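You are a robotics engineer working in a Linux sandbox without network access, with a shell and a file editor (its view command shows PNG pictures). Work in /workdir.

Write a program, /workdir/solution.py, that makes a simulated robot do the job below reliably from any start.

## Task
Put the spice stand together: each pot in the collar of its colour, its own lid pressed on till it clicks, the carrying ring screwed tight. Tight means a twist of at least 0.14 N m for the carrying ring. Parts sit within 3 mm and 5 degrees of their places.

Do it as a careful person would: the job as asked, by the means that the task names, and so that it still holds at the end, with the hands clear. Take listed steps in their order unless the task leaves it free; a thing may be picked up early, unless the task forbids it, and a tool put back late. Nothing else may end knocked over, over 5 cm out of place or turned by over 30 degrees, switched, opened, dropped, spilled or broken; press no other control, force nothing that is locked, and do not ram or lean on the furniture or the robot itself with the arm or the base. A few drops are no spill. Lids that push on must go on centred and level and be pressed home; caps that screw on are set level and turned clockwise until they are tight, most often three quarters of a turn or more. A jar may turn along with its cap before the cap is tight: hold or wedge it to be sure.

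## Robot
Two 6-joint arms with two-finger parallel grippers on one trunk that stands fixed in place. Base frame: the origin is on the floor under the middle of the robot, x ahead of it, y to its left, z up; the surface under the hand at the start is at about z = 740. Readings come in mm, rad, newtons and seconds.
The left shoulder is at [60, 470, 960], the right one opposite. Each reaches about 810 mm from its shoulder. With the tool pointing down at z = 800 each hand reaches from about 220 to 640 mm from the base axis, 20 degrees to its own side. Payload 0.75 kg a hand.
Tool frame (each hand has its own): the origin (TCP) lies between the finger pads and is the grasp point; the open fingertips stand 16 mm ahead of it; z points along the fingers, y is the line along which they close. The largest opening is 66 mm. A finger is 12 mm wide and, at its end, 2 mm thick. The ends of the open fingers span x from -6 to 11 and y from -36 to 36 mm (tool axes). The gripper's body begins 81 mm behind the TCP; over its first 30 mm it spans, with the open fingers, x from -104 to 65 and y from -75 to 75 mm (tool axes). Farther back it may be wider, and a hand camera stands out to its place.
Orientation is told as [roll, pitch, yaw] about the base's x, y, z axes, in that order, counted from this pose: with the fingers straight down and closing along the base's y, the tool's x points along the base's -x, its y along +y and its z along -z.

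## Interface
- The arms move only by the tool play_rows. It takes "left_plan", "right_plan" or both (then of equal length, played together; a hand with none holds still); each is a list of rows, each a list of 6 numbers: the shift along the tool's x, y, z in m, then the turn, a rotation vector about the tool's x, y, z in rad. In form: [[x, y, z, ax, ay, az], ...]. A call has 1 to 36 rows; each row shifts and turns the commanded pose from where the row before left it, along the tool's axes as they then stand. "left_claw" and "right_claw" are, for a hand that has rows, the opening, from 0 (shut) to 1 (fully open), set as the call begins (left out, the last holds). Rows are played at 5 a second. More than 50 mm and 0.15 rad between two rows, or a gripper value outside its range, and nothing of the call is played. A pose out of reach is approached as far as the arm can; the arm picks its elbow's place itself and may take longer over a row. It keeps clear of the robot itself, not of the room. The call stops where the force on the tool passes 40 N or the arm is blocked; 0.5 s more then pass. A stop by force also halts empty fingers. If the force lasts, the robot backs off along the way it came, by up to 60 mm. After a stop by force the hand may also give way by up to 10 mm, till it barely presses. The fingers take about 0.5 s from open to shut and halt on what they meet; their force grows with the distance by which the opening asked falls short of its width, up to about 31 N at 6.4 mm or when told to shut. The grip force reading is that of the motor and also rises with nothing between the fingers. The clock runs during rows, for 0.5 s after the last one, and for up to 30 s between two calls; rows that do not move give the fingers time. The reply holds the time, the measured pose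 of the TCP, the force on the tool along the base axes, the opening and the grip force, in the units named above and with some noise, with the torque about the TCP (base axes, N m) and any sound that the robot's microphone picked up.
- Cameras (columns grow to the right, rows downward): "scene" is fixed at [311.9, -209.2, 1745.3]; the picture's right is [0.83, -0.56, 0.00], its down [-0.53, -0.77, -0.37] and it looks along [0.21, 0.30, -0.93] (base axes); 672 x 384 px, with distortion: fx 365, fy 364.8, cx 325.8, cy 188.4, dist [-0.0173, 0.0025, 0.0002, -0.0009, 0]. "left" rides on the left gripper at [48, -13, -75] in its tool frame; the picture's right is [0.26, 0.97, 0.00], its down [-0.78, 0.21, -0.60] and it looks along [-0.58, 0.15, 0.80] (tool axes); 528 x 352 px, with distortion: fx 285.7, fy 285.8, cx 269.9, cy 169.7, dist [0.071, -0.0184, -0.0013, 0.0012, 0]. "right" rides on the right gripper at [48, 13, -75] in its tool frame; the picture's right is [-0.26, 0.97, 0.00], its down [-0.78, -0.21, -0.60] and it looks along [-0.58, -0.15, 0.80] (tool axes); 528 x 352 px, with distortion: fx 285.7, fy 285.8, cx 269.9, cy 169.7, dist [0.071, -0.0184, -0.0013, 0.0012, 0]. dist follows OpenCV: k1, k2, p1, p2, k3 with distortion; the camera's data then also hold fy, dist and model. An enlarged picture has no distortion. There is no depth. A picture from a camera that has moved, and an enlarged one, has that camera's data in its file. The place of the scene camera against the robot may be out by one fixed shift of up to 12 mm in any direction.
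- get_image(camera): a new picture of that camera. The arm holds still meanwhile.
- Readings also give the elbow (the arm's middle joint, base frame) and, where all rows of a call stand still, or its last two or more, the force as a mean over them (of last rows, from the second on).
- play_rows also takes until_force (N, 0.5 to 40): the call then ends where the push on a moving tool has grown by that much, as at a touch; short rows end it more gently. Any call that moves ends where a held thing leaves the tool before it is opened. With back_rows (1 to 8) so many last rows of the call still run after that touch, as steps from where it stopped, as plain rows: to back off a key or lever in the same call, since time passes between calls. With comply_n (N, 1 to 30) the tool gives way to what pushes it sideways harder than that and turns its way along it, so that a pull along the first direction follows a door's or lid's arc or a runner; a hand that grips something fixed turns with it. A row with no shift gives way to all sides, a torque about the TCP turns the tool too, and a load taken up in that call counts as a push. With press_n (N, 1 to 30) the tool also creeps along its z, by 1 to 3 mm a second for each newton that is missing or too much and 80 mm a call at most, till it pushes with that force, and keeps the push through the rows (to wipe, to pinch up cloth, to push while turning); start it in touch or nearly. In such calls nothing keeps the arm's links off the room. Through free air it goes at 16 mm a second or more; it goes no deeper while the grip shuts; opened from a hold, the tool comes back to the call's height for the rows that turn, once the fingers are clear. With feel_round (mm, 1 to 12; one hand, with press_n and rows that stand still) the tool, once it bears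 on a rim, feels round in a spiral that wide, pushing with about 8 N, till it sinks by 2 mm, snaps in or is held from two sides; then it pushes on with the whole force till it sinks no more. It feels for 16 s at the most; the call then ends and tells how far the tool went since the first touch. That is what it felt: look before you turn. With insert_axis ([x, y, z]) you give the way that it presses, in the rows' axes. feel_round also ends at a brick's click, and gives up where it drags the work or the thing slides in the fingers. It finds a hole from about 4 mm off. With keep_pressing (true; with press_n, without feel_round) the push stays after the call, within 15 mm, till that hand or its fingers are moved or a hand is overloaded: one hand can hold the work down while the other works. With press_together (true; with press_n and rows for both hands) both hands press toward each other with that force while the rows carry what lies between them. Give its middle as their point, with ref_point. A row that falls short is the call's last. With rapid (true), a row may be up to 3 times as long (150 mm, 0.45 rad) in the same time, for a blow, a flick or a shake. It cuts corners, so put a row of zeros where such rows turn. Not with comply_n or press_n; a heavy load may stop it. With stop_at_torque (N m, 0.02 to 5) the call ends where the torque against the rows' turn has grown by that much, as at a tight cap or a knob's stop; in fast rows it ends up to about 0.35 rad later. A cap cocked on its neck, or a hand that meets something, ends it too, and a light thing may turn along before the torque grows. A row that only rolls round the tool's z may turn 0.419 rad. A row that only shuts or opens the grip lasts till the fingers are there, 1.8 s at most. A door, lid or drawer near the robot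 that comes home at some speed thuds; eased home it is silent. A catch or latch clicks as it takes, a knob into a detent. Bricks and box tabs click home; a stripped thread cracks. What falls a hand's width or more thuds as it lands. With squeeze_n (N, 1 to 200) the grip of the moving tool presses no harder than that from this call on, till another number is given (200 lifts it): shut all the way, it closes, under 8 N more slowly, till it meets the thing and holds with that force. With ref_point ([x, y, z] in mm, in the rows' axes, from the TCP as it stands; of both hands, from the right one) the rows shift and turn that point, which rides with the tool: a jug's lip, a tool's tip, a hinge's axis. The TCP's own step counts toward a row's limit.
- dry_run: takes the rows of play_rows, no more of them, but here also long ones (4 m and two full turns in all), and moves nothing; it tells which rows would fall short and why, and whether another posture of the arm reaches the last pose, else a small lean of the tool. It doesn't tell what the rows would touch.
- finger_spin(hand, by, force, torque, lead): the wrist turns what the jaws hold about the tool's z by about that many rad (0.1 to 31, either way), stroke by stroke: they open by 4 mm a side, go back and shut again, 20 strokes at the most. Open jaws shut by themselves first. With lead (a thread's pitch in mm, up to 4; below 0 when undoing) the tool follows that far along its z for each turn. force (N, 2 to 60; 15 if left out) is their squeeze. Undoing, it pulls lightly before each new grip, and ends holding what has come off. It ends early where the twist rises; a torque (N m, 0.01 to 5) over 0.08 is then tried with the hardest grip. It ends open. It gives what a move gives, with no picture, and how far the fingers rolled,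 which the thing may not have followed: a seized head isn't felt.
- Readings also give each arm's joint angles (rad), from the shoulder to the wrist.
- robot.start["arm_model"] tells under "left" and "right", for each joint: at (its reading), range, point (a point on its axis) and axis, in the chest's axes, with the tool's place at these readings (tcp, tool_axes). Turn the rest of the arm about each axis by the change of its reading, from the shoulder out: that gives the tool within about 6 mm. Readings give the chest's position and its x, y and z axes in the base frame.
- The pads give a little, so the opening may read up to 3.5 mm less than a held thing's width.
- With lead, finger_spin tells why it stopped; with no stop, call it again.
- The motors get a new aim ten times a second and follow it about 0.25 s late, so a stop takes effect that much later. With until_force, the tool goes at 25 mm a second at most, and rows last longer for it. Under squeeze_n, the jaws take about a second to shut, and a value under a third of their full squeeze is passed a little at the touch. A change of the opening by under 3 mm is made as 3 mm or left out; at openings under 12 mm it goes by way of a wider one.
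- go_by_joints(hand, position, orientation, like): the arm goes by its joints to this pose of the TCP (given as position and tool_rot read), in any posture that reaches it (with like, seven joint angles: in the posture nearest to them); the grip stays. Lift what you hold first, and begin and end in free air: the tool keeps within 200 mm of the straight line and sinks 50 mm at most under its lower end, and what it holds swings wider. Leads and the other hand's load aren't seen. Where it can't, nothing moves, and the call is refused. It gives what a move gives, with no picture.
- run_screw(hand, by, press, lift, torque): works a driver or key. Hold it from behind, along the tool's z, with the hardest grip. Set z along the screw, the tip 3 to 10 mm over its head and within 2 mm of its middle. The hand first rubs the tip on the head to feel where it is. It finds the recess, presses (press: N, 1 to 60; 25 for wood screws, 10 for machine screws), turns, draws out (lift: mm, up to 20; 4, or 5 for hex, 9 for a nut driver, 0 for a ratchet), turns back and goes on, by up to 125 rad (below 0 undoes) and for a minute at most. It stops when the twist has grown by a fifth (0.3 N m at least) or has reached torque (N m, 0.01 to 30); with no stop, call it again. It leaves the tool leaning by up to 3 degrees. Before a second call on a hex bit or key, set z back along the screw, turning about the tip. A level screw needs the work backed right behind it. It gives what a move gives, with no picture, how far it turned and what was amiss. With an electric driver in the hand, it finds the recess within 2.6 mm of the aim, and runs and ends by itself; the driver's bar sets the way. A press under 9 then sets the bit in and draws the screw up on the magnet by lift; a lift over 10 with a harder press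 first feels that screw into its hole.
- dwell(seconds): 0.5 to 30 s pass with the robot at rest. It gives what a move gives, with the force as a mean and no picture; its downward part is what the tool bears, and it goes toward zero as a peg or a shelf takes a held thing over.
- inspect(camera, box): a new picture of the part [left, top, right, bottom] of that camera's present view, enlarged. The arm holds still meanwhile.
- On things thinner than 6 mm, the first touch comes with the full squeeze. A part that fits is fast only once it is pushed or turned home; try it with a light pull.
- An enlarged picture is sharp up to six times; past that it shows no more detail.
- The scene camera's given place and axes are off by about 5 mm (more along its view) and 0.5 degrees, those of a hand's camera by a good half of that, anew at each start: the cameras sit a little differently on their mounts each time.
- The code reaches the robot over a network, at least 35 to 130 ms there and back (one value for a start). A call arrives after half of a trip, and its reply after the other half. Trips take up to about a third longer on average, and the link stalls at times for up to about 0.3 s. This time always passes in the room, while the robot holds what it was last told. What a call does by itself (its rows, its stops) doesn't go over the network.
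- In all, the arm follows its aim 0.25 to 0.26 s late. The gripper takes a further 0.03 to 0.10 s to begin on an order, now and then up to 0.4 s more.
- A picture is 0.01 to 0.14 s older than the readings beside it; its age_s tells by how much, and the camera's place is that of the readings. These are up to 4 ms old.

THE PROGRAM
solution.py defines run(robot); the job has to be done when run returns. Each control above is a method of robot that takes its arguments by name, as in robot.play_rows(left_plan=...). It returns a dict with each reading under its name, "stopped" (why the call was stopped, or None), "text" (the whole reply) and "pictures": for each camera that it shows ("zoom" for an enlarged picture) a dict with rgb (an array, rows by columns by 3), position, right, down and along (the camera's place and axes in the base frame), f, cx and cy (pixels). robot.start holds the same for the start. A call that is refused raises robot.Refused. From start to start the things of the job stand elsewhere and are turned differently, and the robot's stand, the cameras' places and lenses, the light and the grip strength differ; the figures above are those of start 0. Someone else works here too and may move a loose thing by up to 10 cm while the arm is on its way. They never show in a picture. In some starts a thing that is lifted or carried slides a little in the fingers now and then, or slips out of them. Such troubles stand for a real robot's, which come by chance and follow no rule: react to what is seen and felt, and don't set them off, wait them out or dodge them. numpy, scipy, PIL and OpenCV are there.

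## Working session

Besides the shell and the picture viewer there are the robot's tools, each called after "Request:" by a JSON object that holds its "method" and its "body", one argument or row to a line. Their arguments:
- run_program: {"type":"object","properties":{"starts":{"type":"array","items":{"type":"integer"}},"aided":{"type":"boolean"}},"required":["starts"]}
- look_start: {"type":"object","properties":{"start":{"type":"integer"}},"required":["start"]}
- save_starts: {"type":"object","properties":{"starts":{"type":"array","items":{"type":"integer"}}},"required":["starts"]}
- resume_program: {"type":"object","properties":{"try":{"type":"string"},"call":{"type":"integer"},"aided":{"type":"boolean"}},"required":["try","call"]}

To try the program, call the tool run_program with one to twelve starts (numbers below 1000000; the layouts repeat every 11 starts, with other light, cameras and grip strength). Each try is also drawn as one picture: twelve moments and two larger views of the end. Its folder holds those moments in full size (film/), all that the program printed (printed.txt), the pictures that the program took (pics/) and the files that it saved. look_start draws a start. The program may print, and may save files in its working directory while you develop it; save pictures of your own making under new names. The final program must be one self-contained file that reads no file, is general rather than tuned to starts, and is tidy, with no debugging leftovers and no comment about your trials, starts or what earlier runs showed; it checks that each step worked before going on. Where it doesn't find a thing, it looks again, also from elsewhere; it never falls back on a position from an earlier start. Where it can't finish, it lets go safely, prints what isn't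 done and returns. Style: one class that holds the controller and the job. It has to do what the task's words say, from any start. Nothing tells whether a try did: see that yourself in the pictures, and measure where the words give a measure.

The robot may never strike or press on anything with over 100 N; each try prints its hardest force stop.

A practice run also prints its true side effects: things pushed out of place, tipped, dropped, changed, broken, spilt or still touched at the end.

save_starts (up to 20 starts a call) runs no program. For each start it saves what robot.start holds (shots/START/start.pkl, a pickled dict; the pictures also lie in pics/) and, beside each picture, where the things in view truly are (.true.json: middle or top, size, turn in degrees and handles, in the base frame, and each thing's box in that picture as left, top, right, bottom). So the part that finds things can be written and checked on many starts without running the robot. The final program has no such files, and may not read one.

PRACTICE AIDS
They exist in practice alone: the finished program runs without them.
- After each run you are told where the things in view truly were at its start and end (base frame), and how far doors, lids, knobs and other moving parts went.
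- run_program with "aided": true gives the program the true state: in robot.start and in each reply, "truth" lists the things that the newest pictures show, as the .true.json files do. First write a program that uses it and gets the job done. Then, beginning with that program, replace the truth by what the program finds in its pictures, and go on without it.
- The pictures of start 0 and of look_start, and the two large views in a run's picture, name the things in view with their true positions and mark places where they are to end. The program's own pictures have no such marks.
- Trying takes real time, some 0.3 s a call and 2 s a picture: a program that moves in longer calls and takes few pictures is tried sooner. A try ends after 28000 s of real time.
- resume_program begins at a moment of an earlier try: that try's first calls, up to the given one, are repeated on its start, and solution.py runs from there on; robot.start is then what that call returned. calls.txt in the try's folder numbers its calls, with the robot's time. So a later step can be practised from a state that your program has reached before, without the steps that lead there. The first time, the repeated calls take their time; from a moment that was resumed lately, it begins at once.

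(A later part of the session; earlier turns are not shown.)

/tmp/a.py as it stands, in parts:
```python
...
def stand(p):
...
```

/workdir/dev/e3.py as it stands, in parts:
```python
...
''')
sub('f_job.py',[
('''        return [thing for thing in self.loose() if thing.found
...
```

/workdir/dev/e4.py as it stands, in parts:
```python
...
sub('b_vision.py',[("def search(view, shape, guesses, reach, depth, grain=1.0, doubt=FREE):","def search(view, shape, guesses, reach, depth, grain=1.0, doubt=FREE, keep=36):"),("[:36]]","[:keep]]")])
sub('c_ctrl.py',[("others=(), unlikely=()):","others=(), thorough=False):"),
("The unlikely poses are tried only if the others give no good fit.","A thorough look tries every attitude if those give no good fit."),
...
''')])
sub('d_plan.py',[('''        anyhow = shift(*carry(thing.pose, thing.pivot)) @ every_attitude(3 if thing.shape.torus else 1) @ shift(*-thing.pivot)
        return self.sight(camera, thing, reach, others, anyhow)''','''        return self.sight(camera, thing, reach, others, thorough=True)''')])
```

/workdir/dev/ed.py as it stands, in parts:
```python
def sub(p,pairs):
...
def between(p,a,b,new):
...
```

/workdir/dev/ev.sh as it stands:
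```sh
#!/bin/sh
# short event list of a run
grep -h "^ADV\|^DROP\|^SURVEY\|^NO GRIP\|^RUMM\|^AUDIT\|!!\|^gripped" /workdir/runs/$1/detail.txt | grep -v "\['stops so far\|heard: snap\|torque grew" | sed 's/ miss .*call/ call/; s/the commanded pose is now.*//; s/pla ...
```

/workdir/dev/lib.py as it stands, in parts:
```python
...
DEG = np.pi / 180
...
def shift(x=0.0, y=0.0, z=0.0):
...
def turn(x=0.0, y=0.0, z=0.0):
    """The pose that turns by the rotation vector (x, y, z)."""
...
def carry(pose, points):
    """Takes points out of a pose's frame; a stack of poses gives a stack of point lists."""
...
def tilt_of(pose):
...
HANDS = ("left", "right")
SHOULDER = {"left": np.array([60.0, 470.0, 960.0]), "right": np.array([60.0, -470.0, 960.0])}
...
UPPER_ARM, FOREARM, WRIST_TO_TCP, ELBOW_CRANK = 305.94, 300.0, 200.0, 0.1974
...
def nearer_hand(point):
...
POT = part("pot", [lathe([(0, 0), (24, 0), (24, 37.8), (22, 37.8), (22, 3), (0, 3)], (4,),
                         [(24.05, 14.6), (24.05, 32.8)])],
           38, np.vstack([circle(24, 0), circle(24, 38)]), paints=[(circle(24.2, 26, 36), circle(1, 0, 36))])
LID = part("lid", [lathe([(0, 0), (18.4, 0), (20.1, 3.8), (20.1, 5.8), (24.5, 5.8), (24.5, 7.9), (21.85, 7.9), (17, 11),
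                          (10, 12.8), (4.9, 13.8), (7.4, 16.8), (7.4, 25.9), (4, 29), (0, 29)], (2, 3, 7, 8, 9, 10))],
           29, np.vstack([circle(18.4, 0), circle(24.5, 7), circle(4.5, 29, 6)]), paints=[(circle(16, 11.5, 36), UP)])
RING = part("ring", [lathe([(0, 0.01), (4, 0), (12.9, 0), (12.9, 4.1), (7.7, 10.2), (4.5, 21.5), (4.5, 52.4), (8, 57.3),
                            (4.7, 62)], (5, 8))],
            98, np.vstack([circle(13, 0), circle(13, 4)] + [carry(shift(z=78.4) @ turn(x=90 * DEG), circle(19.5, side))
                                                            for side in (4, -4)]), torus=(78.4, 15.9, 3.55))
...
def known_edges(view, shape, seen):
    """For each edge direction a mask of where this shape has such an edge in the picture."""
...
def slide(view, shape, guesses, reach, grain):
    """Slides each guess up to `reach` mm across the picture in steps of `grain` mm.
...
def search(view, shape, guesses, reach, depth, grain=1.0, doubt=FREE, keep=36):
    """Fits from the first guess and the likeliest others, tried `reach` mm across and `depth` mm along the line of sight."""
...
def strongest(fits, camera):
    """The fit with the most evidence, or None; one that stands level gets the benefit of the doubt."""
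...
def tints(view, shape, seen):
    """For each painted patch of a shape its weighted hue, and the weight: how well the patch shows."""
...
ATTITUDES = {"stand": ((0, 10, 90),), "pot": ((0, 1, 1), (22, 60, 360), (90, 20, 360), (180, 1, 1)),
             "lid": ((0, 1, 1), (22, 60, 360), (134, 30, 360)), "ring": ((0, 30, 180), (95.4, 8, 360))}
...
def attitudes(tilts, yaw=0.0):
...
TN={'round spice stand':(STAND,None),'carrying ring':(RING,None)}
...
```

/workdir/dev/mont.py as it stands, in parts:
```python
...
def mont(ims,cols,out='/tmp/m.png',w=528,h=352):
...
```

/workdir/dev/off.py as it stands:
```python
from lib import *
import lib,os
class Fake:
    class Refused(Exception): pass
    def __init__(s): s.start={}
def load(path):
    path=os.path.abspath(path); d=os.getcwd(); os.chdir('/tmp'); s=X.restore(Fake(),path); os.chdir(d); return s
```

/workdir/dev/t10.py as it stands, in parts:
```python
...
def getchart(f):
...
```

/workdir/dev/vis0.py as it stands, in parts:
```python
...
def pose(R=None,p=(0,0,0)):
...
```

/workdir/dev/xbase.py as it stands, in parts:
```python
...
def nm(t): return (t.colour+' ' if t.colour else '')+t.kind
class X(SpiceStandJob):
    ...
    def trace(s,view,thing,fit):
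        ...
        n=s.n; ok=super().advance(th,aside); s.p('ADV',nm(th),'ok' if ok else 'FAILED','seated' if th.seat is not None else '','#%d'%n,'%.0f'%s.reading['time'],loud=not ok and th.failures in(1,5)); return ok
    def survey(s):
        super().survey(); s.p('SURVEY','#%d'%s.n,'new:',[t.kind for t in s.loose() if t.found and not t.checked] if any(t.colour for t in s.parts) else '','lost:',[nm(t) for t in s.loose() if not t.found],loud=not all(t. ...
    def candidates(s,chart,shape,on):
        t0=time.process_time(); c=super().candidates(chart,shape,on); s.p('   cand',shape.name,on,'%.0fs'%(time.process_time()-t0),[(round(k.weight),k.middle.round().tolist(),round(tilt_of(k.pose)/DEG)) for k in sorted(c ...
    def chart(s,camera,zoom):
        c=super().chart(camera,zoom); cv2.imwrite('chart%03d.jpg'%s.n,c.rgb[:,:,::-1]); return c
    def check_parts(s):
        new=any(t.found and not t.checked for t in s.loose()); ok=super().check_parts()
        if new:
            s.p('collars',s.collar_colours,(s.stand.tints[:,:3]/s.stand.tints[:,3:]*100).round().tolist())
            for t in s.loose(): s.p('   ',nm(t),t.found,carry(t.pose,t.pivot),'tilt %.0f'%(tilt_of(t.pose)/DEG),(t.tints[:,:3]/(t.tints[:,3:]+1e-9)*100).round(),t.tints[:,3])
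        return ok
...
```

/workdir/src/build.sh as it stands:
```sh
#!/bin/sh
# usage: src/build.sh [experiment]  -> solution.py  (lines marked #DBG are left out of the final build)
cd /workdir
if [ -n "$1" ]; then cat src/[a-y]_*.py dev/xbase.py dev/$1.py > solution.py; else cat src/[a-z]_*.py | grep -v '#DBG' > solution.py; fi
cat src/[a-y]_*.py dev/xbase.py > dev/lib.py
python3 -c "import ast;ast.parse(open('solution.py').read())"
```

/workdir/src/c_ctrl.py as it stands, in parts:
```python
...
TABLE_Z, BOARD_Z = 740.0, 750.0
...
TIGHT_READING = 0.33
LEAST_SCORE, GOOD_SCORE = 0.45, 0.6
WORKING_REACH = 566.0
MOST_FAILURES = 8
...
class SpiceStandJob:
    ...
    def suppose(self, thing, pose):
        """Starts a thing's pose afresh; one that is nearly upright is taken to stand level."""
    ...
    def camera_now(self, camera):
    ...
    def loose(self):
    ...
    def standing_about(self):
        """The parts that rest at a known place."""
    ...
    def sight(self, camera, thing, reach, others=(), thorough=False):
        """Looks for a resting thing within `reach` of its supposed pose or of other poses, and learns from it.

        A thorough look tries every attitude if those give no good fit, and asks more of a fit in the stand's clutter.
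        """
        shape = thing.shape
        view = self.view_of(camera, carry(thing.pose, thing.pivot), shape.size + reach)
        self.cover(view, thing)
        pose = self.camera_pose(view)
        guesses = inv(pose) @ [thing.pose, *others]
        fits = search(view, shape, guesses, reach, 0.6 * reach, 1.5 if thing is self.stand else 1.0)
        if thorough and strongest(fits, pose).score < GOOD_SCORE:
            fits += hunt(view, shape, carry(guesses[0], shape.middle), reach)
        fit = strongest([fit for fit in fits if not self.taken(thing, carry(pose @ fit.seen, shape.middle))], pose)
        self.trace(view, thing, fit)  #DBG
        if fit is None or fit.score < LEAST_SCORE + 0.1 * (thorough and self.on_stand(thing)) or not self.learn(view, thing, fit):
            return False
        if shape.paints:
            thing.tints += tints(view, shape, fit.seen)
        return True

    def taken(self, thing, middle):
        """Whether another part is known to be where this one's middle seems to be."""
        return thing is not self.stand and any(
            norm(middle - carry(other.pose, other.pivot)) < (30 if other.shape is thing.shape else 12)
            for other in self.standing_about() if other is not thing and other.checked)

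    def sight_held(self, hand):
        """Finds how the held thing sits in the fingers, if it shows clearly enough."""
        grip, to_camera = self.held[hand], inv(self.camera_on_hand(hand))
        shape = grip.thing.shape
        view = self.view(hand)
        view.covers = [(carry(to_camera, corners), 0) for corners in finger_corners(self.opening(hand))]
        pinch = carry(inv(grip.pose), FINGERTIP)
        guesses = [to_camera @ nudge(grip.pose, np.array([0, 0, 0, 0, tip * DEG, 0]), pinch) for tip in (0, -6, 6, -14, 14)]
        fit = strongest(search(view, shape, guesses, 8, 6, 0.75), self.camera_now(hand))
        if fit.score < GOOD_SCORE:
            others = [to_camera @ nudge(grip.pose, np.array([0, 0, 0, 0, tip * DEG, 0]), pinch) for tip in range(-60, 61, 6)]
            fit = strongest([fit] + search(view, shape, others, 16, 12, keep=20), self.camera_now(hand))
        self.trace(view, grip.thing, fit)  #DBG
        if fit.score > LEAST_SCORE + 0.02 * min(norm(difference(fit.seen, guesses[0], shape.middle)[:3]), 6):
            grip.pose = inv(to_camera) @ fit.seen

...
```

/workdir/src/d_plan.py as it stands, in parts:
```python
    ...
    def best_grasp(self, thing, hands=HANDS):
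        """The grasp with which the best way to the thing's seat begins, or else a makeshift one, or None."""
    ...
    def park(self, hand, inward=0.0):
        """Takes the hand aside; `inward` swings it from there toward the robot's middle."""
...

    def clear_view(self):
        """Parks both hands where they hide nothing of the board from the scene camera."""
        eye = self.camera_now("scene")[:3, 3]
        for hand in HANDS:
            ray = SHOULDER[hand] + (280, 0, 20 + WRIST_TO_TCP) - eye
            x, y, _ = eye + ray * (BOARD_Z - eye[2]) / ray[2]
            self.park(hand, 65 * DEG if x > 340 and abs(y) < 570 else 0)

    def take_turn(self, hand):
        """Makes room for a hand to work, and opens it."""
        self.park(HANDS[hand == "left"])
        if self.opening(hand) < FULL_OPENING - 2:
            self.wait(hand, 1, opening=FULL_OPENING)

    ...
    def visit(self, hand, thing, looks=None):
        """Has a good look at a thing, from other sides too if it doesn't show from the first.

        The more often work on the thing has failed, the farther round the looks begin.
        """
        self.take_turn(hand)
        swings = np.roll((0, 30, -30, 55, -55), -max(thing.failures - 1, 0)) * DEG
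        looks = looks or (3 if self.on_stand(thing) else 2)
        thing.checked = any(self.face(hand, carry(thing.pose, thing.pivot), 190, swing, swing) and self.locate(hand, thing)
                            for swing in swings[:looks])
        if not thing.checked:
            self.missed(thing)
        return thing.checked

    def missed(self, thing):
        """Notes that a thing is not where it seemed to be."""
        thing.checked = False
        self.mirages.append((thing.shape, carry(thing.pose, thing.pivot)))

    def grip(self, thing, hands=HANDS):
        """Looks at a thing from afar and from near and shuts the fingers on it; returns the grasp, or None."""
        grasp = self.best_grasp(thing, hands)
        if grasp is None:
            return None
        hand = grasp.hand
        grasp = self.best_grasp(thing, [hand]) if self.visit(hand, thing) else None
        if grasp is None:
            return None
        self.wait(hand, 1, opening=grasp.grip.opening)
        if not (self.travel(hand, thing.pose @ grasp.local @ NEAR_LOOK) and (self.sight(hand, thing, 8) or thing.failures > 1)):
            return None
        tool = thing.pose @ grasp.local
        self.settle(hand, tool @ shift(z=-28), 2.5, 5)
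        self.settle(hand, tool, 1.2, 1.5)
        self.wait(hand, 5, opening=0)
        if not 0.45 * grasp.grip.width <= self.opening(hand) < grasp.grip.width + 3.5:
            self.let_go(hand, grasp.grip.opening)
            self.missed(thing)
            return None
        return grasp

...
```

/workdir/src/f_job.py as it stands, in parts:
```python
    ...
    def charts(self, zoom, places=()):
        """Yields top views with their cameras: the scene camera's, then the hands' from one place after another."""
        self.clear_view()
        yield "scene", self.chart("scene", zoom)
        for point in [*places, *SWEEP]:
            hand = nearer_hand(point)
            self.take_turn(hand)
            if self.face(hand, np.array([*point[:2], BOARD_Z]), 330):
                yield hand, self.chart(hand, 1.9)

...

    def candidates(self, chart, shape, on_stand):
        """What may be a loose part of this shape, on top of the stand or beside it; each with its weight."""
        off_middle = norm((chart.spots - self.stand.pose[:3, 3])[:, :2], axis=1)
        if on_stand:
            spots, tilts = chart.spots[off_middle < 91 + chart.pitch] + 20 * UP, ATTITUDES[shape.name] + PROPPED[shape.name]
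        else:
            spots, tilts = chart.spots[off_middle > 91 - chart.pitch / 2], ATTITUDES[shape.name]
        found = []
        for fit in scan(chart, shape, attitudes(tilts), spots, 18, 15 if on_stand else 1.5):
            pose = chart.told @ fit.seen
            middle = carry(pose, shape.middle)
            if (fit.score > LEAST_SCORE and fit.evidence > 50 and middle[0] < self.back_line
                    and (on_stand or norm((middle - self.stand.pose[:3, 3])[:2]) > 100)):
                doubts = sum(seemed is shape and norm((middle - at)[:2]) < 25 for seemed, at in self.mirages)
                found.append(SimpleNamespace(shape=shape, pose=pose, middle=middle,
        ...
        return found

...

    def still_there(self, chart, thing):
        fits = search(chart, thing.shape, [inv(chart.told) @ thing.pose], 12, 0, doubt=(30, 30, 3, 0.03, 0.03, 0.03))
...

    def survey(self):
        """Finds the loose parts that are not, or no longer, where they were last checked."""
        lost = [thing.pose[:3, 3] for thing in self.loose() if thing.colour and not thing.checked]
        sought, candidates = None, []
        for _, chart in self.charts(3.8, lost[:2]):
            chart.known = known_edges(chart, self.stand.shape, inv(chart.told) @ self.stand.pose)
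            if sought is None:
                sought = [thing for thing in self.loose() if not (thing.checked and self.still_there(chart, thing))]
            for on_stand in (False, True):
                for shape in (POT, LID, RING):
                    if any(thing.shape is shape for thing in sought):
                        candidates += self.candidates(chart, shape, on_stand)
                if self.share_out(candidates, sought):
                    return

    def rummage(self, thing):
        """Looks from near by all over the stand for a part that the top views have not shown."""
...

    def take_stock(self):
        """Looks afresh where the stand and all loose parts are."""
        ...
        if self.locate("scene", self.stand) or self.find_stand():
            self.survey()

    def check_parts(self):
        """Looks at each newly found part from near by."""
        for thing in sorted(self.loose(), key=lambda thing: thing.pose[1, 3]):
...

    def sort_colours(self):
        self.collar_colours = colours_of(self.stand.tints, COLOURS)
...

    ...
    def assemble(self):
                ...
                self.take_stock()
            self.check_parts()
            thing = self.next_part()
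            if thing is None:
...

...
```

```bash
cd /workdir; for r in 040_start10 041_start5 043_start14; do echo == $r; dev/ev.sh $r | grep -v "ok seated" | cut -c1-110; done; echo; dev/ev.sh 042_start1 | head -30; grep -n "SURVEY" -B12 -A8 runs/042_start1/detail.txt | head -70 | cut -c1-220
```

```text
== 040_start10
SURVEY #612 new: ['ring'] lost: []
gripped ring left TOP at 94 cost 50.5 tilt 8 w 9.3 call 626
   !! 629  1051.2 ['stopped in row 6 (left hand): the held thing left the tool; 
ADV ring FAILED  #615 1051
AUDIT True 643
SURVEY #657 new: ['ring'] lost: []
gripped ring left STEM at 101 cost 32.4 tilt 13 w 8.1 call 667
ADV ring ok  #659 1113
gripped ring left STEM at 96 cost 22.3 tilt 46 w 8.1 call 688
ADV ring ok  #679 1160
gripped ring left LOOP at 0 cost 2.0 tilt 0 w 38.1 call 709
AUDIT True 798
== 041_start5
SURVEY #659 new: ['ring'] lost: []
gripped ring left LEANING_LOOP at 101 cost 52.1 tilt 10 w 37.7 call 671
ADV ring ok  #662 1199
gripped ring right STEM at 95 cost 21.2 tilt 51 w 7.8 call 692
ADV ring ok  #683 1244
gripped ring left LOOP at 0 cost 1.2 tilt 1 w 38.1 call 716
AUDIT True 827
== 043_start14
SURVEY #490 new: ['lid'] lost: []
gripped green lid left FLANGE at 134 cost 22.9 tilt 41 w 47.2 call 504
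ADV white lid ok  #493 775
gripped green lid left KNOB at 0 cost 0.8 tilt 5 w 13.7 call 528
   !! 531  801.1 ['stopped in row 7 (left hand): the held thing left the tool; 
ADV green lid FAILED  #516 801
AUDIT True 548
SURVEY #567 new: ['lid'] lost: []
gripped green lid left KNOB at 0 cost 0.8 tilt 5 w 13.7 call 578
gripped white lid right KNOB at 0 cost 6.6 tilt 40 w 13.7 call 615
gripped blue lid left KNOB at 18 cost 1.2 tilt 13 w 13.7 call 662
gripped ring right TOP at 84 cost 52.3 tilt 23 w 9.0 call 702
ADV ring ok  #687 1060
gripped ring right STEM at 95 cost 23.5 tilt 45 w 7.8 call 725
ADV ring ok  #715 1104
gripped ring right STEM at 95 cost 22.1 tilt 50 w 8.2 call 746
ADV ring ok  #737 1141
gripped ring left LOOP at 0 cost 2.1 tilt 0 w 38.2 call 768
   !! 769  1165.0 ['stopped in row 7 (left hand): the held thing left the tool; 
ADV ring FAILED  #758 1165
SURVEY #804 new: ['ring'] lost: []
gripped ring left LOOP at 0 cost 2.1 tilt 0 w 38.2 call 815
AUDIT True 926

SURVEY #256 new: ['pot'] lost: []
gripped green pot left POT at 0 cost 2.7 tilt 15 w 47.4 call 271
ADV green pot ok seated #258 611
gripped blue pot right POT at 0 cost 4.9 tilt 30 w 47.1 call 298
ADV blue pot ok seated #288 662
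NO GRIP red pot 321
ADV red pot FAILED  #321 664
AUDIT True 330
SURVEY #377 new: ['pot'] lost: []
NO GRIP red pot 383
ADV red pot FAILED  #381 811
SURVEY #431 new: ['pot'] lost: []
RUMMAGE red pot True [16.6 45.  18.5] 146 442
NO GRIP red pot 442
ADV red pot FAILED  #442 962
SURVEY #489 new: ['pot'] lost: []
RUMMAGE red pot True [30.2 43.8  6.5] 150 504
NO GRIP red pot 504
ADV red pot FAILED  #504 1127
SURVEY #518 new: [] lost: []
NO GRIP red pot 518
ADV red pot FAILED  #518 1136
SURVEY #531 new: [] lost: []
NO GRIP red pot 531
ADV red pot FAILED  #531 1142
SURVEY #544 new: [] lost: []
NO GRIP red pot 544
ADV red pot FAILED  #544 1148
SURVEY #557 new: [] lost: []
gripped blue lid left KNOB at 0 cost 0.8 tilt 5 w 13.8 call 565
7-   cand pot False 7s [(242, [598.0, -86.0, 765.0], 1), (164, [593.0, -79.0, 771.0], 2)]
8-   cand pot True 6s [(60, [455.0, 151.0, 777.0], 6), (51, [450.0, 91.0, 768.0], 15), (50, [467.0, 67.0, 762.0], 69)]
9-   cand pot False 7s [(235, [608.0, 238.0, 764.0], 1), (211, [604.0, 240.0, 768.0], 1), (56, [476.0, 400.0, 759.0], 166)]
10-   cand pot True 5s []
11-   cand pot False 8s [(277, [598.0, -81.0, 764.0], 1), (271, [596.0, -82.0, 766.0], 0), (118, [423.0, -113.0, 755.0], 5), (86, [617.0, -70.0, 781.0], 97), (80, [421.0, -122.0, 769.0], 12)]
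12-   cand pot True 6s []
13-   cand pot False 7s [(53, [681.0, -101.0, 777.0], 88)]
14-   cand pot True 0s []
15-   cand pot False 10s [(166, [599.0, -85.0, 765.0], 1), (127, [593.0, -80.0, 769.0], 2)]
16-   cand pot True 6s []
17-   cand pot False 9s [(108, [606.0, 243.0, 766.0], 1), (58, [715.0, -49.0, 777.0], 91)]
18-   cand pot True 5s [(52, [498.0, 34.0, 782.0], 0)]
19:SURVEY #256 new: ['pot'] lost: []
20-    [('p', [715.0, -49.0, 777.0], 91)]
21-   t1 #258 r <locate red pot 0.61 e51 [43.1 12.8 16.8] tilt 112.1
22-      surprise 5.2 True red pot [42.7 12.8 15. ] [-15.   20.2 -80.4]
23-collars ['white', 'red', 'green', 'blue'] [[1.0, 1.0, -2.0], [18.0, -6.0, -12.0], [-9.0, 15.0, -6.0], [-10.0, -3.0, 13.0]]
24-    blue pot True [595.3 -82.9 767. ] tilt 0 [[-7. -5. 11.]] [3.4]
25-    red pot True [757.3 -36.1 792. ] tilt 109 [[0. 0. 0.]] [0.]
26-    green pot True [604.5 241.1 769. ] tilt 0 [[ -5.  20. -14.]] [2.5]
27-    blue lid True [413.2 266.5 764.4] tilt 0 [[-29.  -8.  36.]] [21.6]
--
79-   cand pot False 8s []
80-   cand pot True 7s [(61, [453.0, 152.0, 784.0], 5), (59, [534.0, 85.0, 786.0], 3)]
81-   cand pot False 7s [(81, [459.0, 398.0, 766.0], 5), (57, [476.0, 400.0, 759.0], 167)]
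82-   cand pot True 5s []
83-   cand pot False 8s [(115, [423.0, -114.0, 756.0], 6), (89, [420.0, -120.0, 769.0], 6)]
84-   cand pot True 5s []
85-   cand pot False 7s [(56, [679.0, -106.0, 767.0], 88)]
86-   cand pot True 0s []
87-   cand pot False 9s []
88-   cand pot True 6s [(72, [535.0, 86.0, 783.0], 2), (59, [453.0, 78.0, 785.0], 3)]
89-   cand pot False 10s []
90-   cand pot True 6s [(59, [443.0, 43.0, 791.0], 179), (57, [529.0, 61.0, 786.0], 2), (57, [454.0, 54.0, 786.0], 2)]
91:SURVEY #377 new: ['pot'] lost: []
92-    [('p', [679.0, -106.0, 767.0], 88)]
93-   t28 #379 r <locate red pot 0.36 e25 [35.7 41.9 18.1] tilt 33.2
94-   t29 #381 r <locate red pot 0.59 e69 [26.5 -1.8 27.7] tilt 146.8
95-collars ['white', 'red', 'green', 'blue'] [[1.0, 1.0, -2.0], [18.0, -6.0, -12.0], [-9.0, 15.0, -6.0], [-10.0, -3.0, 13.0]]
96-    red pot True [ 705.  -107.6  794.8] tilt 147 [[  9.   3. -12.]] [7.9]
97-    blue lid True [413.2 266.  764.4] tilt 0 [[-29.  -8.  36.]] [21.6]
98-    green lid True [ 430.3 -107.2  764. ] tilt 0 [[-22.  33.  -9.]] [21.8]
99-    red lid True [477.6 400.6 764.9] tilt 0 [[ 62. -24. -39.]] [22.]
--
110-   cand pot False 7s []
111-   cand pot True 6s [(57, [509.0, 167.0, 772.0], 15), (55, [534.0, 85.0, 786.0], 3), (41, [502.0, 166.0, 802.0], 50)]
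112-   cand pot False 8s [(76, [460.0, 397.0, 765.0], 9), (60, [476.0, 400.0, 759.0], 167)]
113-   cand pot True 6s []
114-   cand pot False 8s [(106, [423.0, -111.0, 752.0], 9), (86, [420.0, -119.0, 769.0], 1)]
115-   cand pot True 5s [(40, [535.0, 65.0, 785.0], 4)]
116-   cand pot False 6s []
117-   cand pot True 0s []
118-   cand pot False 8s []
119-   cand pot True 5s [(73, [546.0, 77.0, 775.0], 3), (61, [452.0, 78.0, 786.0], 3), (47, [452.0, 81.0, 787.0], 2)]
120-   cand pot False 9s [(57, [714.0, -53.0, 776.0], 91)]
121-   cand pot True 6s [(92, [449.0, 49.0, 789.0], 1), (72, [528.0, 60.0, 785.0], 2), (67, [442.0, 42.0, 791.0], 3), (61, [526.0, 57.0, 788.0], 2), (51, [441.0, 122.0, 787.0], 2)]
122:SURVEY #431 new: ['pot'] lost: []
123-    [('p', [442.0, 42.0, 791.0], 0)]
124-   t32 #434 l <locate red pot 0.49 e11 [ 11.5  26.2 -45.8] tilt 148.1
125-   t33 #436 l <locate red pot 0.33 e-4 [-1.5 29.2 14.2] tilt 7.4
126-   t34 #438 l <locate red pot 0.45 e8 [ 16.3  26.5 -47.1] tilt 136.1
127-collars ['white', 'red', 'green', 'blue'] [[1.0, 1.0, -2.0], [18.0, -6.0, -12.0], [-9.0, 15.0, -6.0], [-10.0, -3.0, 13.0]]
128-    red pot False [442.2  41.6 791.5] tilt 0 [[0. 0. 0.]] [0.]
129-    blue lid True [412.9 266.  764.4] tilt 0 [[-29.  -8.  36.]] [21.6]
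130-    green lid True [ 429.9 -107.4  764. ] tilt 0 [[-22.  33.  -9.]] [21.8]
--
143-   cand pot False 7s []
144-   cand pot True 6s [(58, [538.0, 80.0, 780.0], 7)]
145-   cand pot False 7s [(72, [461.0, 398.0, 762.0], 8), (54, [476.0, 400.0, 758.0], 167)]
146-   cand pot True 6s []
```

```bash
cd /workdir; ls runs/042_start1/chart*.jpg | head -12; python3 - <<'E'
import cv2,numpy as np,sys,glob
sys.path.insert(0,'dev')
from mont import mont
fs=sorted(glob.glob('/workdir/runs/042_start1/chart*.jpg'))[:10]
ims=[cv2.imread(f) for f in fs]
mont(ims,5,w=300,h=520)
E
python3 dev/mont.py 4 runs/042_start1/t001.jpg runs/042_start1/t029.jpg runs/042_start1/t035.jpg runs/042_start1/t036.jpg >/dev/null; cp /tmp/m.png /tmp/m2.png; python3 - <<'E'
import cv2,numpy as np,sys,glob
sys.path.insert(0,'/workdir/dev')
from mont import mont
fs=sorted(glob.glob('/workdir/runs/042_start1/chart*.jpg'))[:10]
mont([cv2.imread(f) for f in fs],5,w=300,h=520)
E
grep -n "RUMMAGE" -B6 runs/042_start1/detail.txt | cut -c1-140
```

```text
runs/042_start1/chart218.jpg
runs/042_start1/chart223.jpg
runs/042_start1/chart228.jpg
runs/042_start1/chart233.jpg
runs/042_start1/chart239.jpg
runs/042_start1/chart244.jpg
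runs/042_start1/chart250.jpg
runs/042_start1/chart256.jpg
runs/042_start1/chart344.jpg
runs/042_start1/chart349.jpg
runs/042_start1/chart354.jpg
runs/042_start1/chart360.jpg
130-    green lid True [ 429.9 -107.4  764. ] tilt 0 [[-22.  33.  -9.]] [21.8]
131-    red lid True [477.3 400.5 764.9] tilt 0 [[ 62. -24. -39.]] [22.]
132-    white lid True [ 444.7 -184.9  763.9] tilt 0 [[-0.  1. -1.]] [21.2]
133-    ring True [ 535.8 -293.9  758.2] tilt 96 [] []
134-   t35 #440 l <locate red pot 0.40 e23 [ 57.7   6.9 -33.4] tilt 46.1
135-   t36 #442 l <locate red pot 0.56 e31 [ 16.6  45.  -28.5] tilt 145.6
136:RUMMAGE red pot True [16.6 45.  18.5] 146 442
--
165-    ring True [ 535.7 -293.9  758.2] tilt 96 [] []
166-   t40 #496 l <locate red pot 0.39 e24 [ 19.7  41.8 -40.9] tilt 3.1
167-   t41 #498 l <locate red pot 0.34 e7 [26.1  4.4 10.7] tilt 54.0
168-   t42 #500 l <locate red pot 0.41 e2 [ 23.  -20.8   8.1] tilt 132.1
169-   t43 #502 l <locate red pot 0.35 e15 [  9.5  -3.8 -40.8] tilt 47.0
170-   t44 #504 l <locate red pot 0.63 e34 [ -5.2   0.5 -40.5] tilt 150.0
171:RUMMAGE red pot True [30.2 43.8  6.5] 150 504
```

View /tmp/m.png

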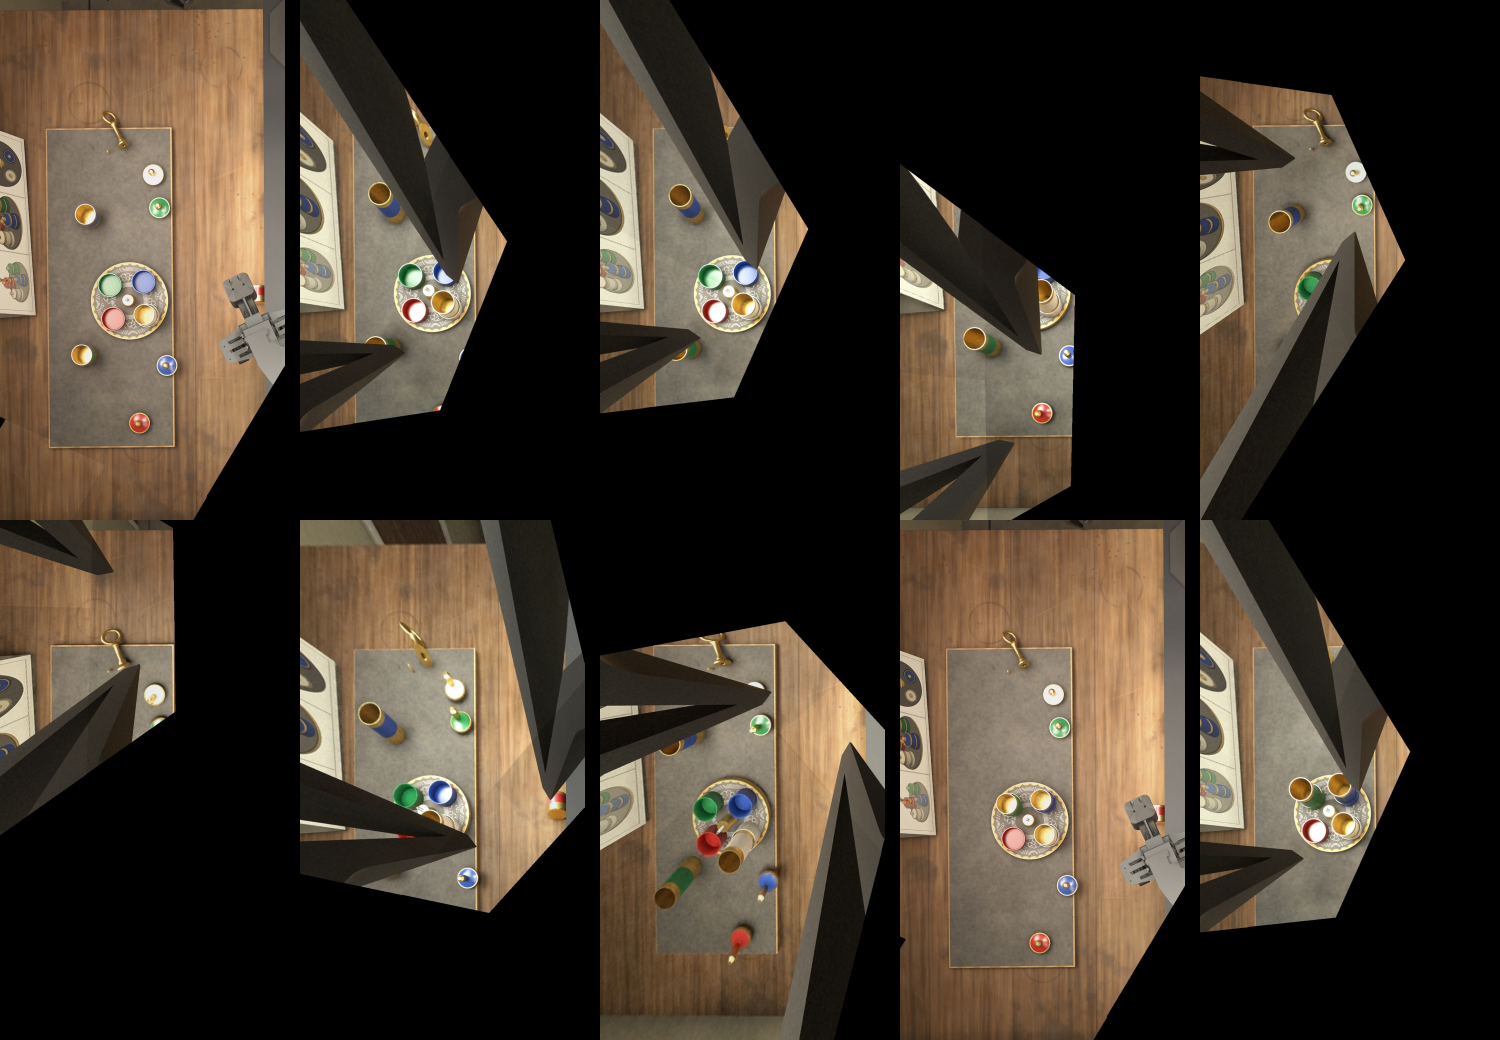

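View /tmp/m2.png

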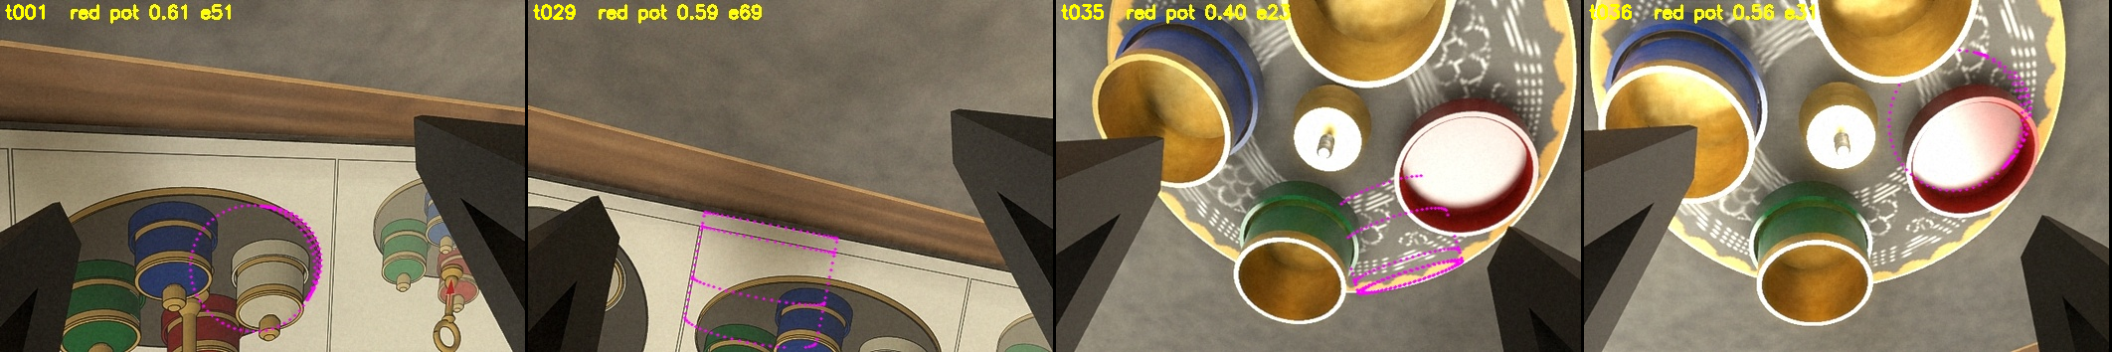

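```bash
cd /workdir/dev; cat > t15.py <<'E'
from t7 import *
from t10 import getchart
import glob
s=load('../runs/037_start1/state204.pkl'); f=sorted(glob.glob('../runs/037_start1/chart2*.pkl'))[0]; v,d=getchart(f); t=d['truth']['red spice pot']; print(f,t)
c=np.array(t['centre'])
for yaw in(0,180):
    P=shift(*c)@turn(z=yaw*DEG)@turn(x=90*DEG)@shift(*-POT.middle)
    m=slide(v,POT,[inv(v.told)@P],20,1.5); fit=strongest(search(v,POT,[m[0][1]],12,0,1.5,(30,30,1.5,.1,.1,.1)),v.told); print(yaw,m[0][0],fit.score,fit.evidence,carry(v.told@fit.seen,POT.middle))
off=norm((v.spots-s.stand.pose[:3,3])[:,:2],axis=1); sp=v.spots[off>91-v.pitch/2]; print(v.pitch,sp[:,0].min())
rests=[shift(*-carry(a,POT.middle)[:2],-carry(a,POT.hull)[:,2].min())@a for a in attitudes(ATTITUDES['pot'])]
ms=slide(v,POT,[inv(v.told)@shift(*p)@r for r in rests for p in sp],v.pitch/2+2,1.5); pk=[]
for m,seen in ms:
    p=carry(v.told@seen,POT.middle)
    if all(norm(p-q)>20 for _,q in pk): pk.append((m,p))
    if len(pk)>40: break
print([(round(m,1),p[:2].round().tolist()) for m,p in pk])
E
python3 t15.py
cat > t16.py <<'E'
from off import *
import glob
rows=[]
for f in sorted(glob.glob('../runs/03[5-8]_*/log.pkl')+glob.glob('../runs/04*/log.pkl')):
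    try: L=pickle.load(open(f,'rb'))
    except Exception as e: continue
    for i,l in enumerate(L):
        k=l['name'].split()[-1]
        if k in('pot','lid','ring') and l['who'].startswith('<') and l['score']>0.45 and 'confirm' not in l['who']:
            sh={'pot':POT,'lid':LID,'ring':RING}[k]; P=l['cam']@l['seen']; mid=carry(P,sh.middle); low=carry(P,sh.hull)[:,2].min()
            T=l['truth']; ds=[norm(mid-t['centre']) for n,t in T.items() if n in TN and TN[n][0] is sh]; st=T.get('round spice stand')
            if not ds or not st: continue
            rows.append((k,l['score'],l['ev'],low,min(ds),norm(mid[:2]-st['centre'][:2]),mid[0],f.split('/')[2],i))
pickle.dump(rows,open('/tmp/rows.pkl','wb'))
for k in('pot','lid','ring'):
  for nmz,sel in(('off',lambda r:r[5]>125),('rim',lambda r:75<r[5]<=125),('on',lambda r:r[5]<=75)):
    R=[r for r in rows if r[0]==k and sel(r)]; g=[r for r in R if r[4]<20]; b=[r for r in R if r[4]>=20]
    if g: print(k,nmz,len(g),'low',np.percentile([r[3] for r in g],[0,1,50,99,100]),'ev',np.percentile([r[2] for r in g],[0,1,10,50]),'score',np.percentile([r[1]*100 for r in g],[0,1,10,50]))
    print('    bad',len(b),[(round(r[1],2),round(r[2]),round(r[3])) for r in b[:14]])
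E
python3 t16.py
```

```text
../runs/037_start1/chart217.pkl {'name': 'red spice pot', 'centre': [196.0, 98.0, 764.0], 'size': [48.0, 48.0, 38.0], 'yaw': 2.0, 'tilt': 90, 'foot_top_z': [730.0, 797.0]}
0 1.7404199 0.40081072929569656 39.51699653778744 [208.5  99.6 764.3]
180 2.1323647 0.3470219096003135 13.98513057255119 [208.5  99.8 764.3]
79.4561394428931 210.0
[(np.float32(9.4), [471.0, 401.0]), (np.float32(9.2), [426.0, -98.0]), (np.float32(8.8), [607.0, 241.0]), (np.float32(8.6), [414.0, 267.0]), (np.float32(8.5), [595.0, -81.0]), (np.float32(8.0), [440.0, -174.0]), (np.float32(6.0), [527.0, 160.0]), (np.float32(5.4), [456.0, 74.0]), (np.float32(5.1), [206.0, -536.0]), (np.float32(5.1), [202.0, 93.0]), (np.float32(4.4), [777.0, -28.0]), (np.float32(4.4), [447.0, -186.0]), (np.float32(4.3), [447.0, 154.0]), (np.float32(4.3), [206.0, -381.0]), (np.float32(4.3), [408.0, 152.0]), (np.float32(4.3), [408.0, 116.0]), (np.float32(4.2), [205.0, -491.0]), (np.float32(4.2), [418.0, -270.0]), (np.float32(4.1), [528.0, -302.0]), (np.float32(4.1), [412.0, -259.0]), (np.float32(4.0), [407.0, 404.0]), (np.float32(4.0), [409.0, 45.0]), (np.float32(3.9), [408.0, -143.0]), (np.float32(3.9), [203.0, -329.0]), (np.float32(3.9), [409.0, -206.0]), (np.float32(3.9), [416.0, -107.0]), (np.float32(3.9), [204.0, 15.0]), (np.float32(3.7), [406.0, -96.0]), (np.float32(3.7), [202.0, 249.0]), (np.float32(3.7), [204.0, -170.0]), (np.float32(3.6), [205.0, -188.0]), (np.float32(3.5), [204.0, -29.0]), (np.float32(3.5), [202.0, 142.0]), (np.float32(3.4), [408.0, 219.0]), (np.float32(3.4), [408.0, 314.0]), (np.float32(3.4), [753.0, -21.0]), (np.float32(3.4), [775.0, -170.0]), (np.float32(3.4), [507.0, 188.0]), (np.float32(3.2), [203.0, 293.0]), (np.float32(3.2), [475.0, 185.0]), (np.float32(3.2), [406.0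, 63.0])]
pot off 612 low [730.7 737.2 749.  751.1 751.8] ev [ 24.6 120.2 165.3 216.6] score [51.8 65.6 72.6 80.9]
    bad 18 [(np.float64(0.51), 61, 753), (np.float64(0.59), 46, 712), (np.float64(0.55), 40, 707), (np.float64(0.61), 4, 801), (np.float64(0.58), 4, 728), (np.float64(0.6), 13, 758), (np.float64(0.53), 2, 766), (np.float64(0.56), 52, 738), (np.float64(0.54), 36, 799), (np.float64(0.48), 58, 750), (np.float64(0.7), 48, 758), (np.float64(0.58), 69, 749), (np.float64(0.52), 62, 755), (np.float64(0.48), 36, 741)]
pot rim 26 low [748.  748.  749.9 768.3 768.4] ev [115.9 117.6 131.4 220.7] score [62.7 64.6 70.9 82.7]
    bad 2 [(np.float64(0.49), 41, 767), (np.float64(0.59), 31, 718)]
pot on 42 low [756.4 756.4 758.5 764.  764.5] ev [ 20.4  22.1  49.7 108.9] score [45.9 47.2 56.8 79.7]
    bad 31 [(np.float64(0.5), 94, 756), (np.float64(0.52), 82, 747), (np.float64(0.62), 39, 715), (np.float64(0.46), 14, 786), (np.float64(0.45), 26, 791), (np.float64(0.54), 34, 743), (np.float64(0.53), 32, 746), (np.float64(0.56), 41, 738), (np.float64(0.55), 48, 736), (np.float64(0.53), 40, 736), (np.float64(0.55), 34, 740), (np.float64(0.52), 32, 741), (np.float64(0.55), 36, 739), (np.float64(0.59), 48, 735)]
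lid off 658 low [737.8 738.7 749.6 751.4 752.1] ev [ 65.2  87.9 162.4 201.4] score [56.2 60.9 75.4 85.4]
    bad 3 [(np.float64(0.46), 43, 717), (np.float64(0.58), 75, 760), (np.float64(0.5), 62, 759)]
lid rim 21 low [748.3 748.4 750.3 757.7 757.8] ev [153.  153.9 162.  191.4] score [74.6 74.8 80.2 87.1]
    bad 3 [(np.float64(0.48), 30, 763), (np.float64(0.53), 20, 753), (np.float64(0.48), 37, 759)]
lid on 75 low [757.6 757.8 790.3 796.2 796.3] ev [ 26.4  35.1  58.1 110.9] score [45.8 46.2 66.1 81.1]
    bad 10 [(np.float64(0.53), 85, 788), (np.float64(0.52), 78, 788), (np.float64(0.52), 86, 788), (np.float64(0.46), 47, 786), (np.float64(0.45), 43, 764), (np.float64(0.46), 37, 791), (np.float64(0.6), 64, 773), (np.float64(0.51), 33, 796), (np.float64(0.48), 62, 788), (np.float64(0.64), 75, 770)]
ring off 342 low [733.7 735.4 739.1 750.4 752.5] ev [ 52.   62.4 101.2 139.5] score [46.9 48.3 61.7 73. ]
    bad 1 [(np.float64(0.47), 35, 730)]
ring rim 11 low [742.6 742.6 747.3 747.7 747.7] ev [ 68.6  69.1  73.5 105.1] score [52.4 52.7 54.7 70.3]
    bad 1 [(np.float64(0.48), 46, 749)]
ring on 12 low [733.6 735.2 752.1 761.9 762. ] ev [ 35.1  35.3  39.  126.4] score [47.2 47.5 50.6 74.3]
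    bad 10 [(np.float64(0.57), 55, 715), (np.float64(0.67), 61, 715), (np.float64(0.58), 54, 720), (np.float64(0.7), 64, 715), (np.float64(0.65), 49, 709), (np.float64(0.5), 25, 746), (np.float64(0.54), 33, 731), (np.float64(0.51), 23, 731), (np.float64(0.52), 35, 734), (np.float64(0.48), 30, 776)]
```

```bash
cd /workdir/dev; python3 - <<'E'
from ed import *
between('c_ctrl.py',"        fit = strongest([fit for fit in fits if not self.taken(","        self.trace(view, thing, fit)",
"""        fit = strongest([fit for fit in fits if thing is self.stand or self.credible(thing, pose @ fit.seen, fit.evidence)], pose)
""")
between('c_ctrl.py',"    def taken(self, thing, middle):","    def sight_held(",'''    def credible(self, thing, pose, evidence):
        """Whether a part can have this pose: not where another one is, and, unless it shows plainly, not afloat or sunk."""
        middle, lowest = carry(pose, thing.pivot), carry(pose, thing.shape.hull)[:, 2].min()
        if any(norm(middle - carry(other.pose, other.pivot)) < (30 if other.shape is thing.shape else 12)
               for other in self.standing_about() if other is not thing and other.checked):
            return False
        off_middle = norm((middle - self.stand.pose[:3, 3])[:2])
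        low, high = BOARD_Z - 2 if off_middle < 75 else TABLE_Z - 10, BOARD_Z + (80 if off_middle < 125 else 7)
        return evidence > 100 or low < lowest < high and middle[0] < self.back_line + 20

''')
between('d_plan.py',"    def clear_view(self):","    def take_turn(",'''    def clear_view(self, other_way=False):
        """Parks both hands where they hide nothing of the board from the scene camera, or else the other way."""
        eye = self.camera_now("scene")[:3, 3]
        for hand in HANDS:
            ray = SHOULDER[hand] + (280, 0, 20 + WRIST_TO_TCP) - eye
            x, y, _ = eye + ray * (BOARD_Z - eye[2]) / ray[2]
            self.park(hand, 65 * DEG if (x > 340 and abs(y) < 570) != other_way else 0)

''')
sub('d_plan.py',[
("        The more often work on the thing has failed, the farther round the looks begin.\n","        The more often its place has been looked at in vain, the farther round the looks begin.\n"),
("""        swings = np.roll((0, 30, -30, 55, -55), -max(thing.failures - 1, 0)) * DEG
""","""        swings = np.roll((0, 30, -30, 55, -55), -self.misses(thing.shape, carry(thing.pose, thing.pivot))) * DEG
"""),
("""        self.mirages.append((thing.shape, carry(thing.pose, thing.pivot)))
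""","""        self.mirages.append((thing.shape, carry(thing.pose, thing.pivot)))

    def misses(self, shape, point):
        \"\"\"How often a thing of this shape has been sought in vain near a point.\"\"\"
        return sum(seemed is shape and norm((point - at)[:2]) < 25 for seemed, at in self.mirages)
"""),
("""        grasp = self.best_grasp(thing, hands)
        if grasp is None:
            return None
        hand = grasp.hand
        grasp = self.best_grasp(thing, [hand]) if self.visit(hand, thing) else None
        if grasp is None:
            return None
""","""        grasp = self.best_grasp(thing, hands)
        if grasp is None:
            self.missed(thing)
            return None
        hand = grasp.hand
        grasp = self.best_grasp(thing, [hand]) if self.visit(hand, thing) else None
        if grasp is None:
            return None
""")])
sub('f_job.py',[
("""        self.clear_view()
        yield "scene", self.chart("scene", zoom)
""","""        for other_way in (False, True):
            self.clear_view(other_way)
            yield "scene", self.chart("scene", zoom)
""")])
between('f_job.py',"            if (fit.score > LEAST_SCORE and fit.evidence > 50","    def still_there(",'''            if (fit.score > 0.35 and fit.evidence > 30 and middle[0] < self.back_line
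                    and (on_stand or norm((middle - self.stand.pose[:3, 3])[:2]) > 100)):
                weight = fit.evidence * min(fit.score / 0.5, 1) * (0.75 if on_stand else 1)
                found.append(SimpleNamespace(shape=shape, pose=pose, middle=middle, weight=weight))
        return found

    def unchecked(self):
        return [thing for thing in self.loose() if not thing.checked]

    def follow_up(self, candidates, least):
        """Gives the likeliest candidates to the unchecked parts and looks at them from near by; True if all are there."""
        sought = self.unchecked()
        for thing in sought:
            thing.found, thing.tints[:] = False, 0
        weights = np.array([candidate.weight * 0.4 ** self.misses(candidate.shape, candidate.middle) for candidate in candidates])
        for candidate in [candidates[k] for k in np.argsort(-weights) if weights[k] > least]:
            takers = [thing for thing in sought if thing.shape is candidate.shape and not thing.found]
            rivals = [thing for thing in self.standing_about() if thing.seat is None or thing.shape is candidate.shape
                      or thing.kind == "lid" and candidate.shape is POT]
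            if takers and all(norm((candidate.middle - carry(rival.pose, rival.pivot))[:2]) > 36 for rival in rivals):
                self.suppose(takers[0], candidate.pose)
                takers[0].found = True
        for thing in sorted(sought, key=lambda thing: thing.pose[1, 3]):
            thing.found = thing.found and self.visit(nearer_hand(thing.pose[:3, 3]), thing)
        return not self.unchecked()

''')
between('f_job.py',"    def survey(self):","    def rummage(",'''    def survey(self):
        """Finds the loose parts that are not, or no longer, where they were last checked; True if it finds them all."""
        lost, candidates = [thing.pose[:3, 3] for thing in self.unchecked() if thing.colour], []
        for index, (_, chart) in enumerate(self.charts(3.8, lost[:2])):
            chart.known = known_edges(chart, self.stand.shape, inv(chart.told) @ self.stand.pose)
            for thing in self.loose() if index == 0 else ():
                thing.checked = thing.checked and self.still_there(chart, thing)
            for on_stand in (False, True):
                for shape in (POT, LID, RING):
                    if any(thing.shape is shape for thing in self.unchecked()):
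                        candidates += self.candidates(chart, shape, on_stand)
                if self.follow_up(candidates, PLAIN_EVIDENCE):
                    return True
        return any(self.follow_up(candidates, 0) for _ in range(6))

''')
between('f_job.py',"""            self.survey()

    def check_parts""","    def sort_colours(","""            self.survey()
        self.sort_colours()

""")
sub('f_job.py',[("            self.check_parts()\n",""),
])
sub('c_ctrl.py',[("LEAST_SCORE, GOOD_SCORE = 0.45, 0.6\n","LEAST_SCORE, GOOD_SCORE, PLAIN_EVIDENCE = 0.45, 0.6, 80.0\n"),
("return evidence > 100 or low","return evidence > 1.25 * PLAIN_EVIDENCE or low")])
p='/workdir/dev/xbase.py'; s=open(p).read()
i=s.index("    def survey(s):"); j=s.index("    def candidates(")
s=s[:i]+'''    def survey(s):
        s.fu=[]; super().survey(); s.p('SURVEY','#%d'%s.n,'rounds',len(s.fu),'visited',sum(s.fu,[]) if any(t.colour for t in s.parts) else len(sum(s.fu,[])),'lost:',[nm(t) for t in s.loose() if not t.found],loud=not all(t.found for t in s.parts))
    def follow_up(s,c,least):
        s.vis=[]; ok=super().follow_up(c,least); s.fu.append(s.vis); del s.vis; return ok
    def visit(s,h,th,looks=None):
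        at=carry(th.pose,th.pivot).round().astype(int).tolist(); ok=super().visit(h,th,looks)
        if hasattr(s,'vis'): s.vis.append(th.kind[0]+('+' if ok else '-')); s.p('   visited',th.kind,at,ok)
        return ok
'''+s[j:]
i=s.index("    def check_parts(s):"); j=s.index("    def rummage(")
s=s[:i]+'''    def take_stock(s):
        super().take_stock()
        s.p('collars',s.collar_colours,(s.stand.tints[:,:3]/s.stand.tints[:,3:]*100).round().tolist())
        for t in s.loose(): s.p('   ',nm(t),t.found,carry(t.pose,t.pivot),'tilt %.0f'%(tilt_of(t.pose)/DEG),(t.tints[:,:3]/(t.tints[:,3:]+1e-9)*100).round(),t.tints[:,3])
'''+s[j:]
open(p,'w').write(s)
E
cd ..; src/build.sh x12; cd dev; cat > t17.py <<'E'
from t7 import *
from t10 import getchart
import glob
s=load('../runs/037_start1/state204.pkl'); f=sorted(glob.glob('../runs/037_start1/chart2*.pkl'))[0]; v,d=getchart(f)
for on in(False,True): print([(round(c.weight),c.middle.round().tolist(),round(tilt_of(c.pose)/DEG)) for c in s.candidates(v,POT,on)])
E
python3 t17.py
```

```text
[(148, [471.0, 401.0, 780.0], 10), (121, [425.0, -97.0, 779.0], 6), (172, [603.0, 242.0, 774.0], 0), (134, [416.0, 266.0, 768.0], 26), (214, [596.0, -82.0, 768.0], 1), (74, [439.0, -173.0, 785.0], 25), (87, [444.0, -180.0, 753.0], 177), (27, [420.0, -271.0, 754.0], 93)]
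[(113, [416.0, 266.0, 750.0], 12), (53, [442.0, 83.0, 831.0], 11), (32, [526.0, 87.0, 797.0], 2), (50, [513.0, 169.0, 830.0], 19), (21, [414.0, 119.0, 804.0], 2), (34, [441.0, 161.0, 814.0], 26), (43, [535.0, 158.0, 798.0], 50), (26, [457.0, 76.0, 835.0], 52), (30, [567.0, 121.0, 760.0], 7), (19, [420.0, 111.0, 787.0], 79)]
```

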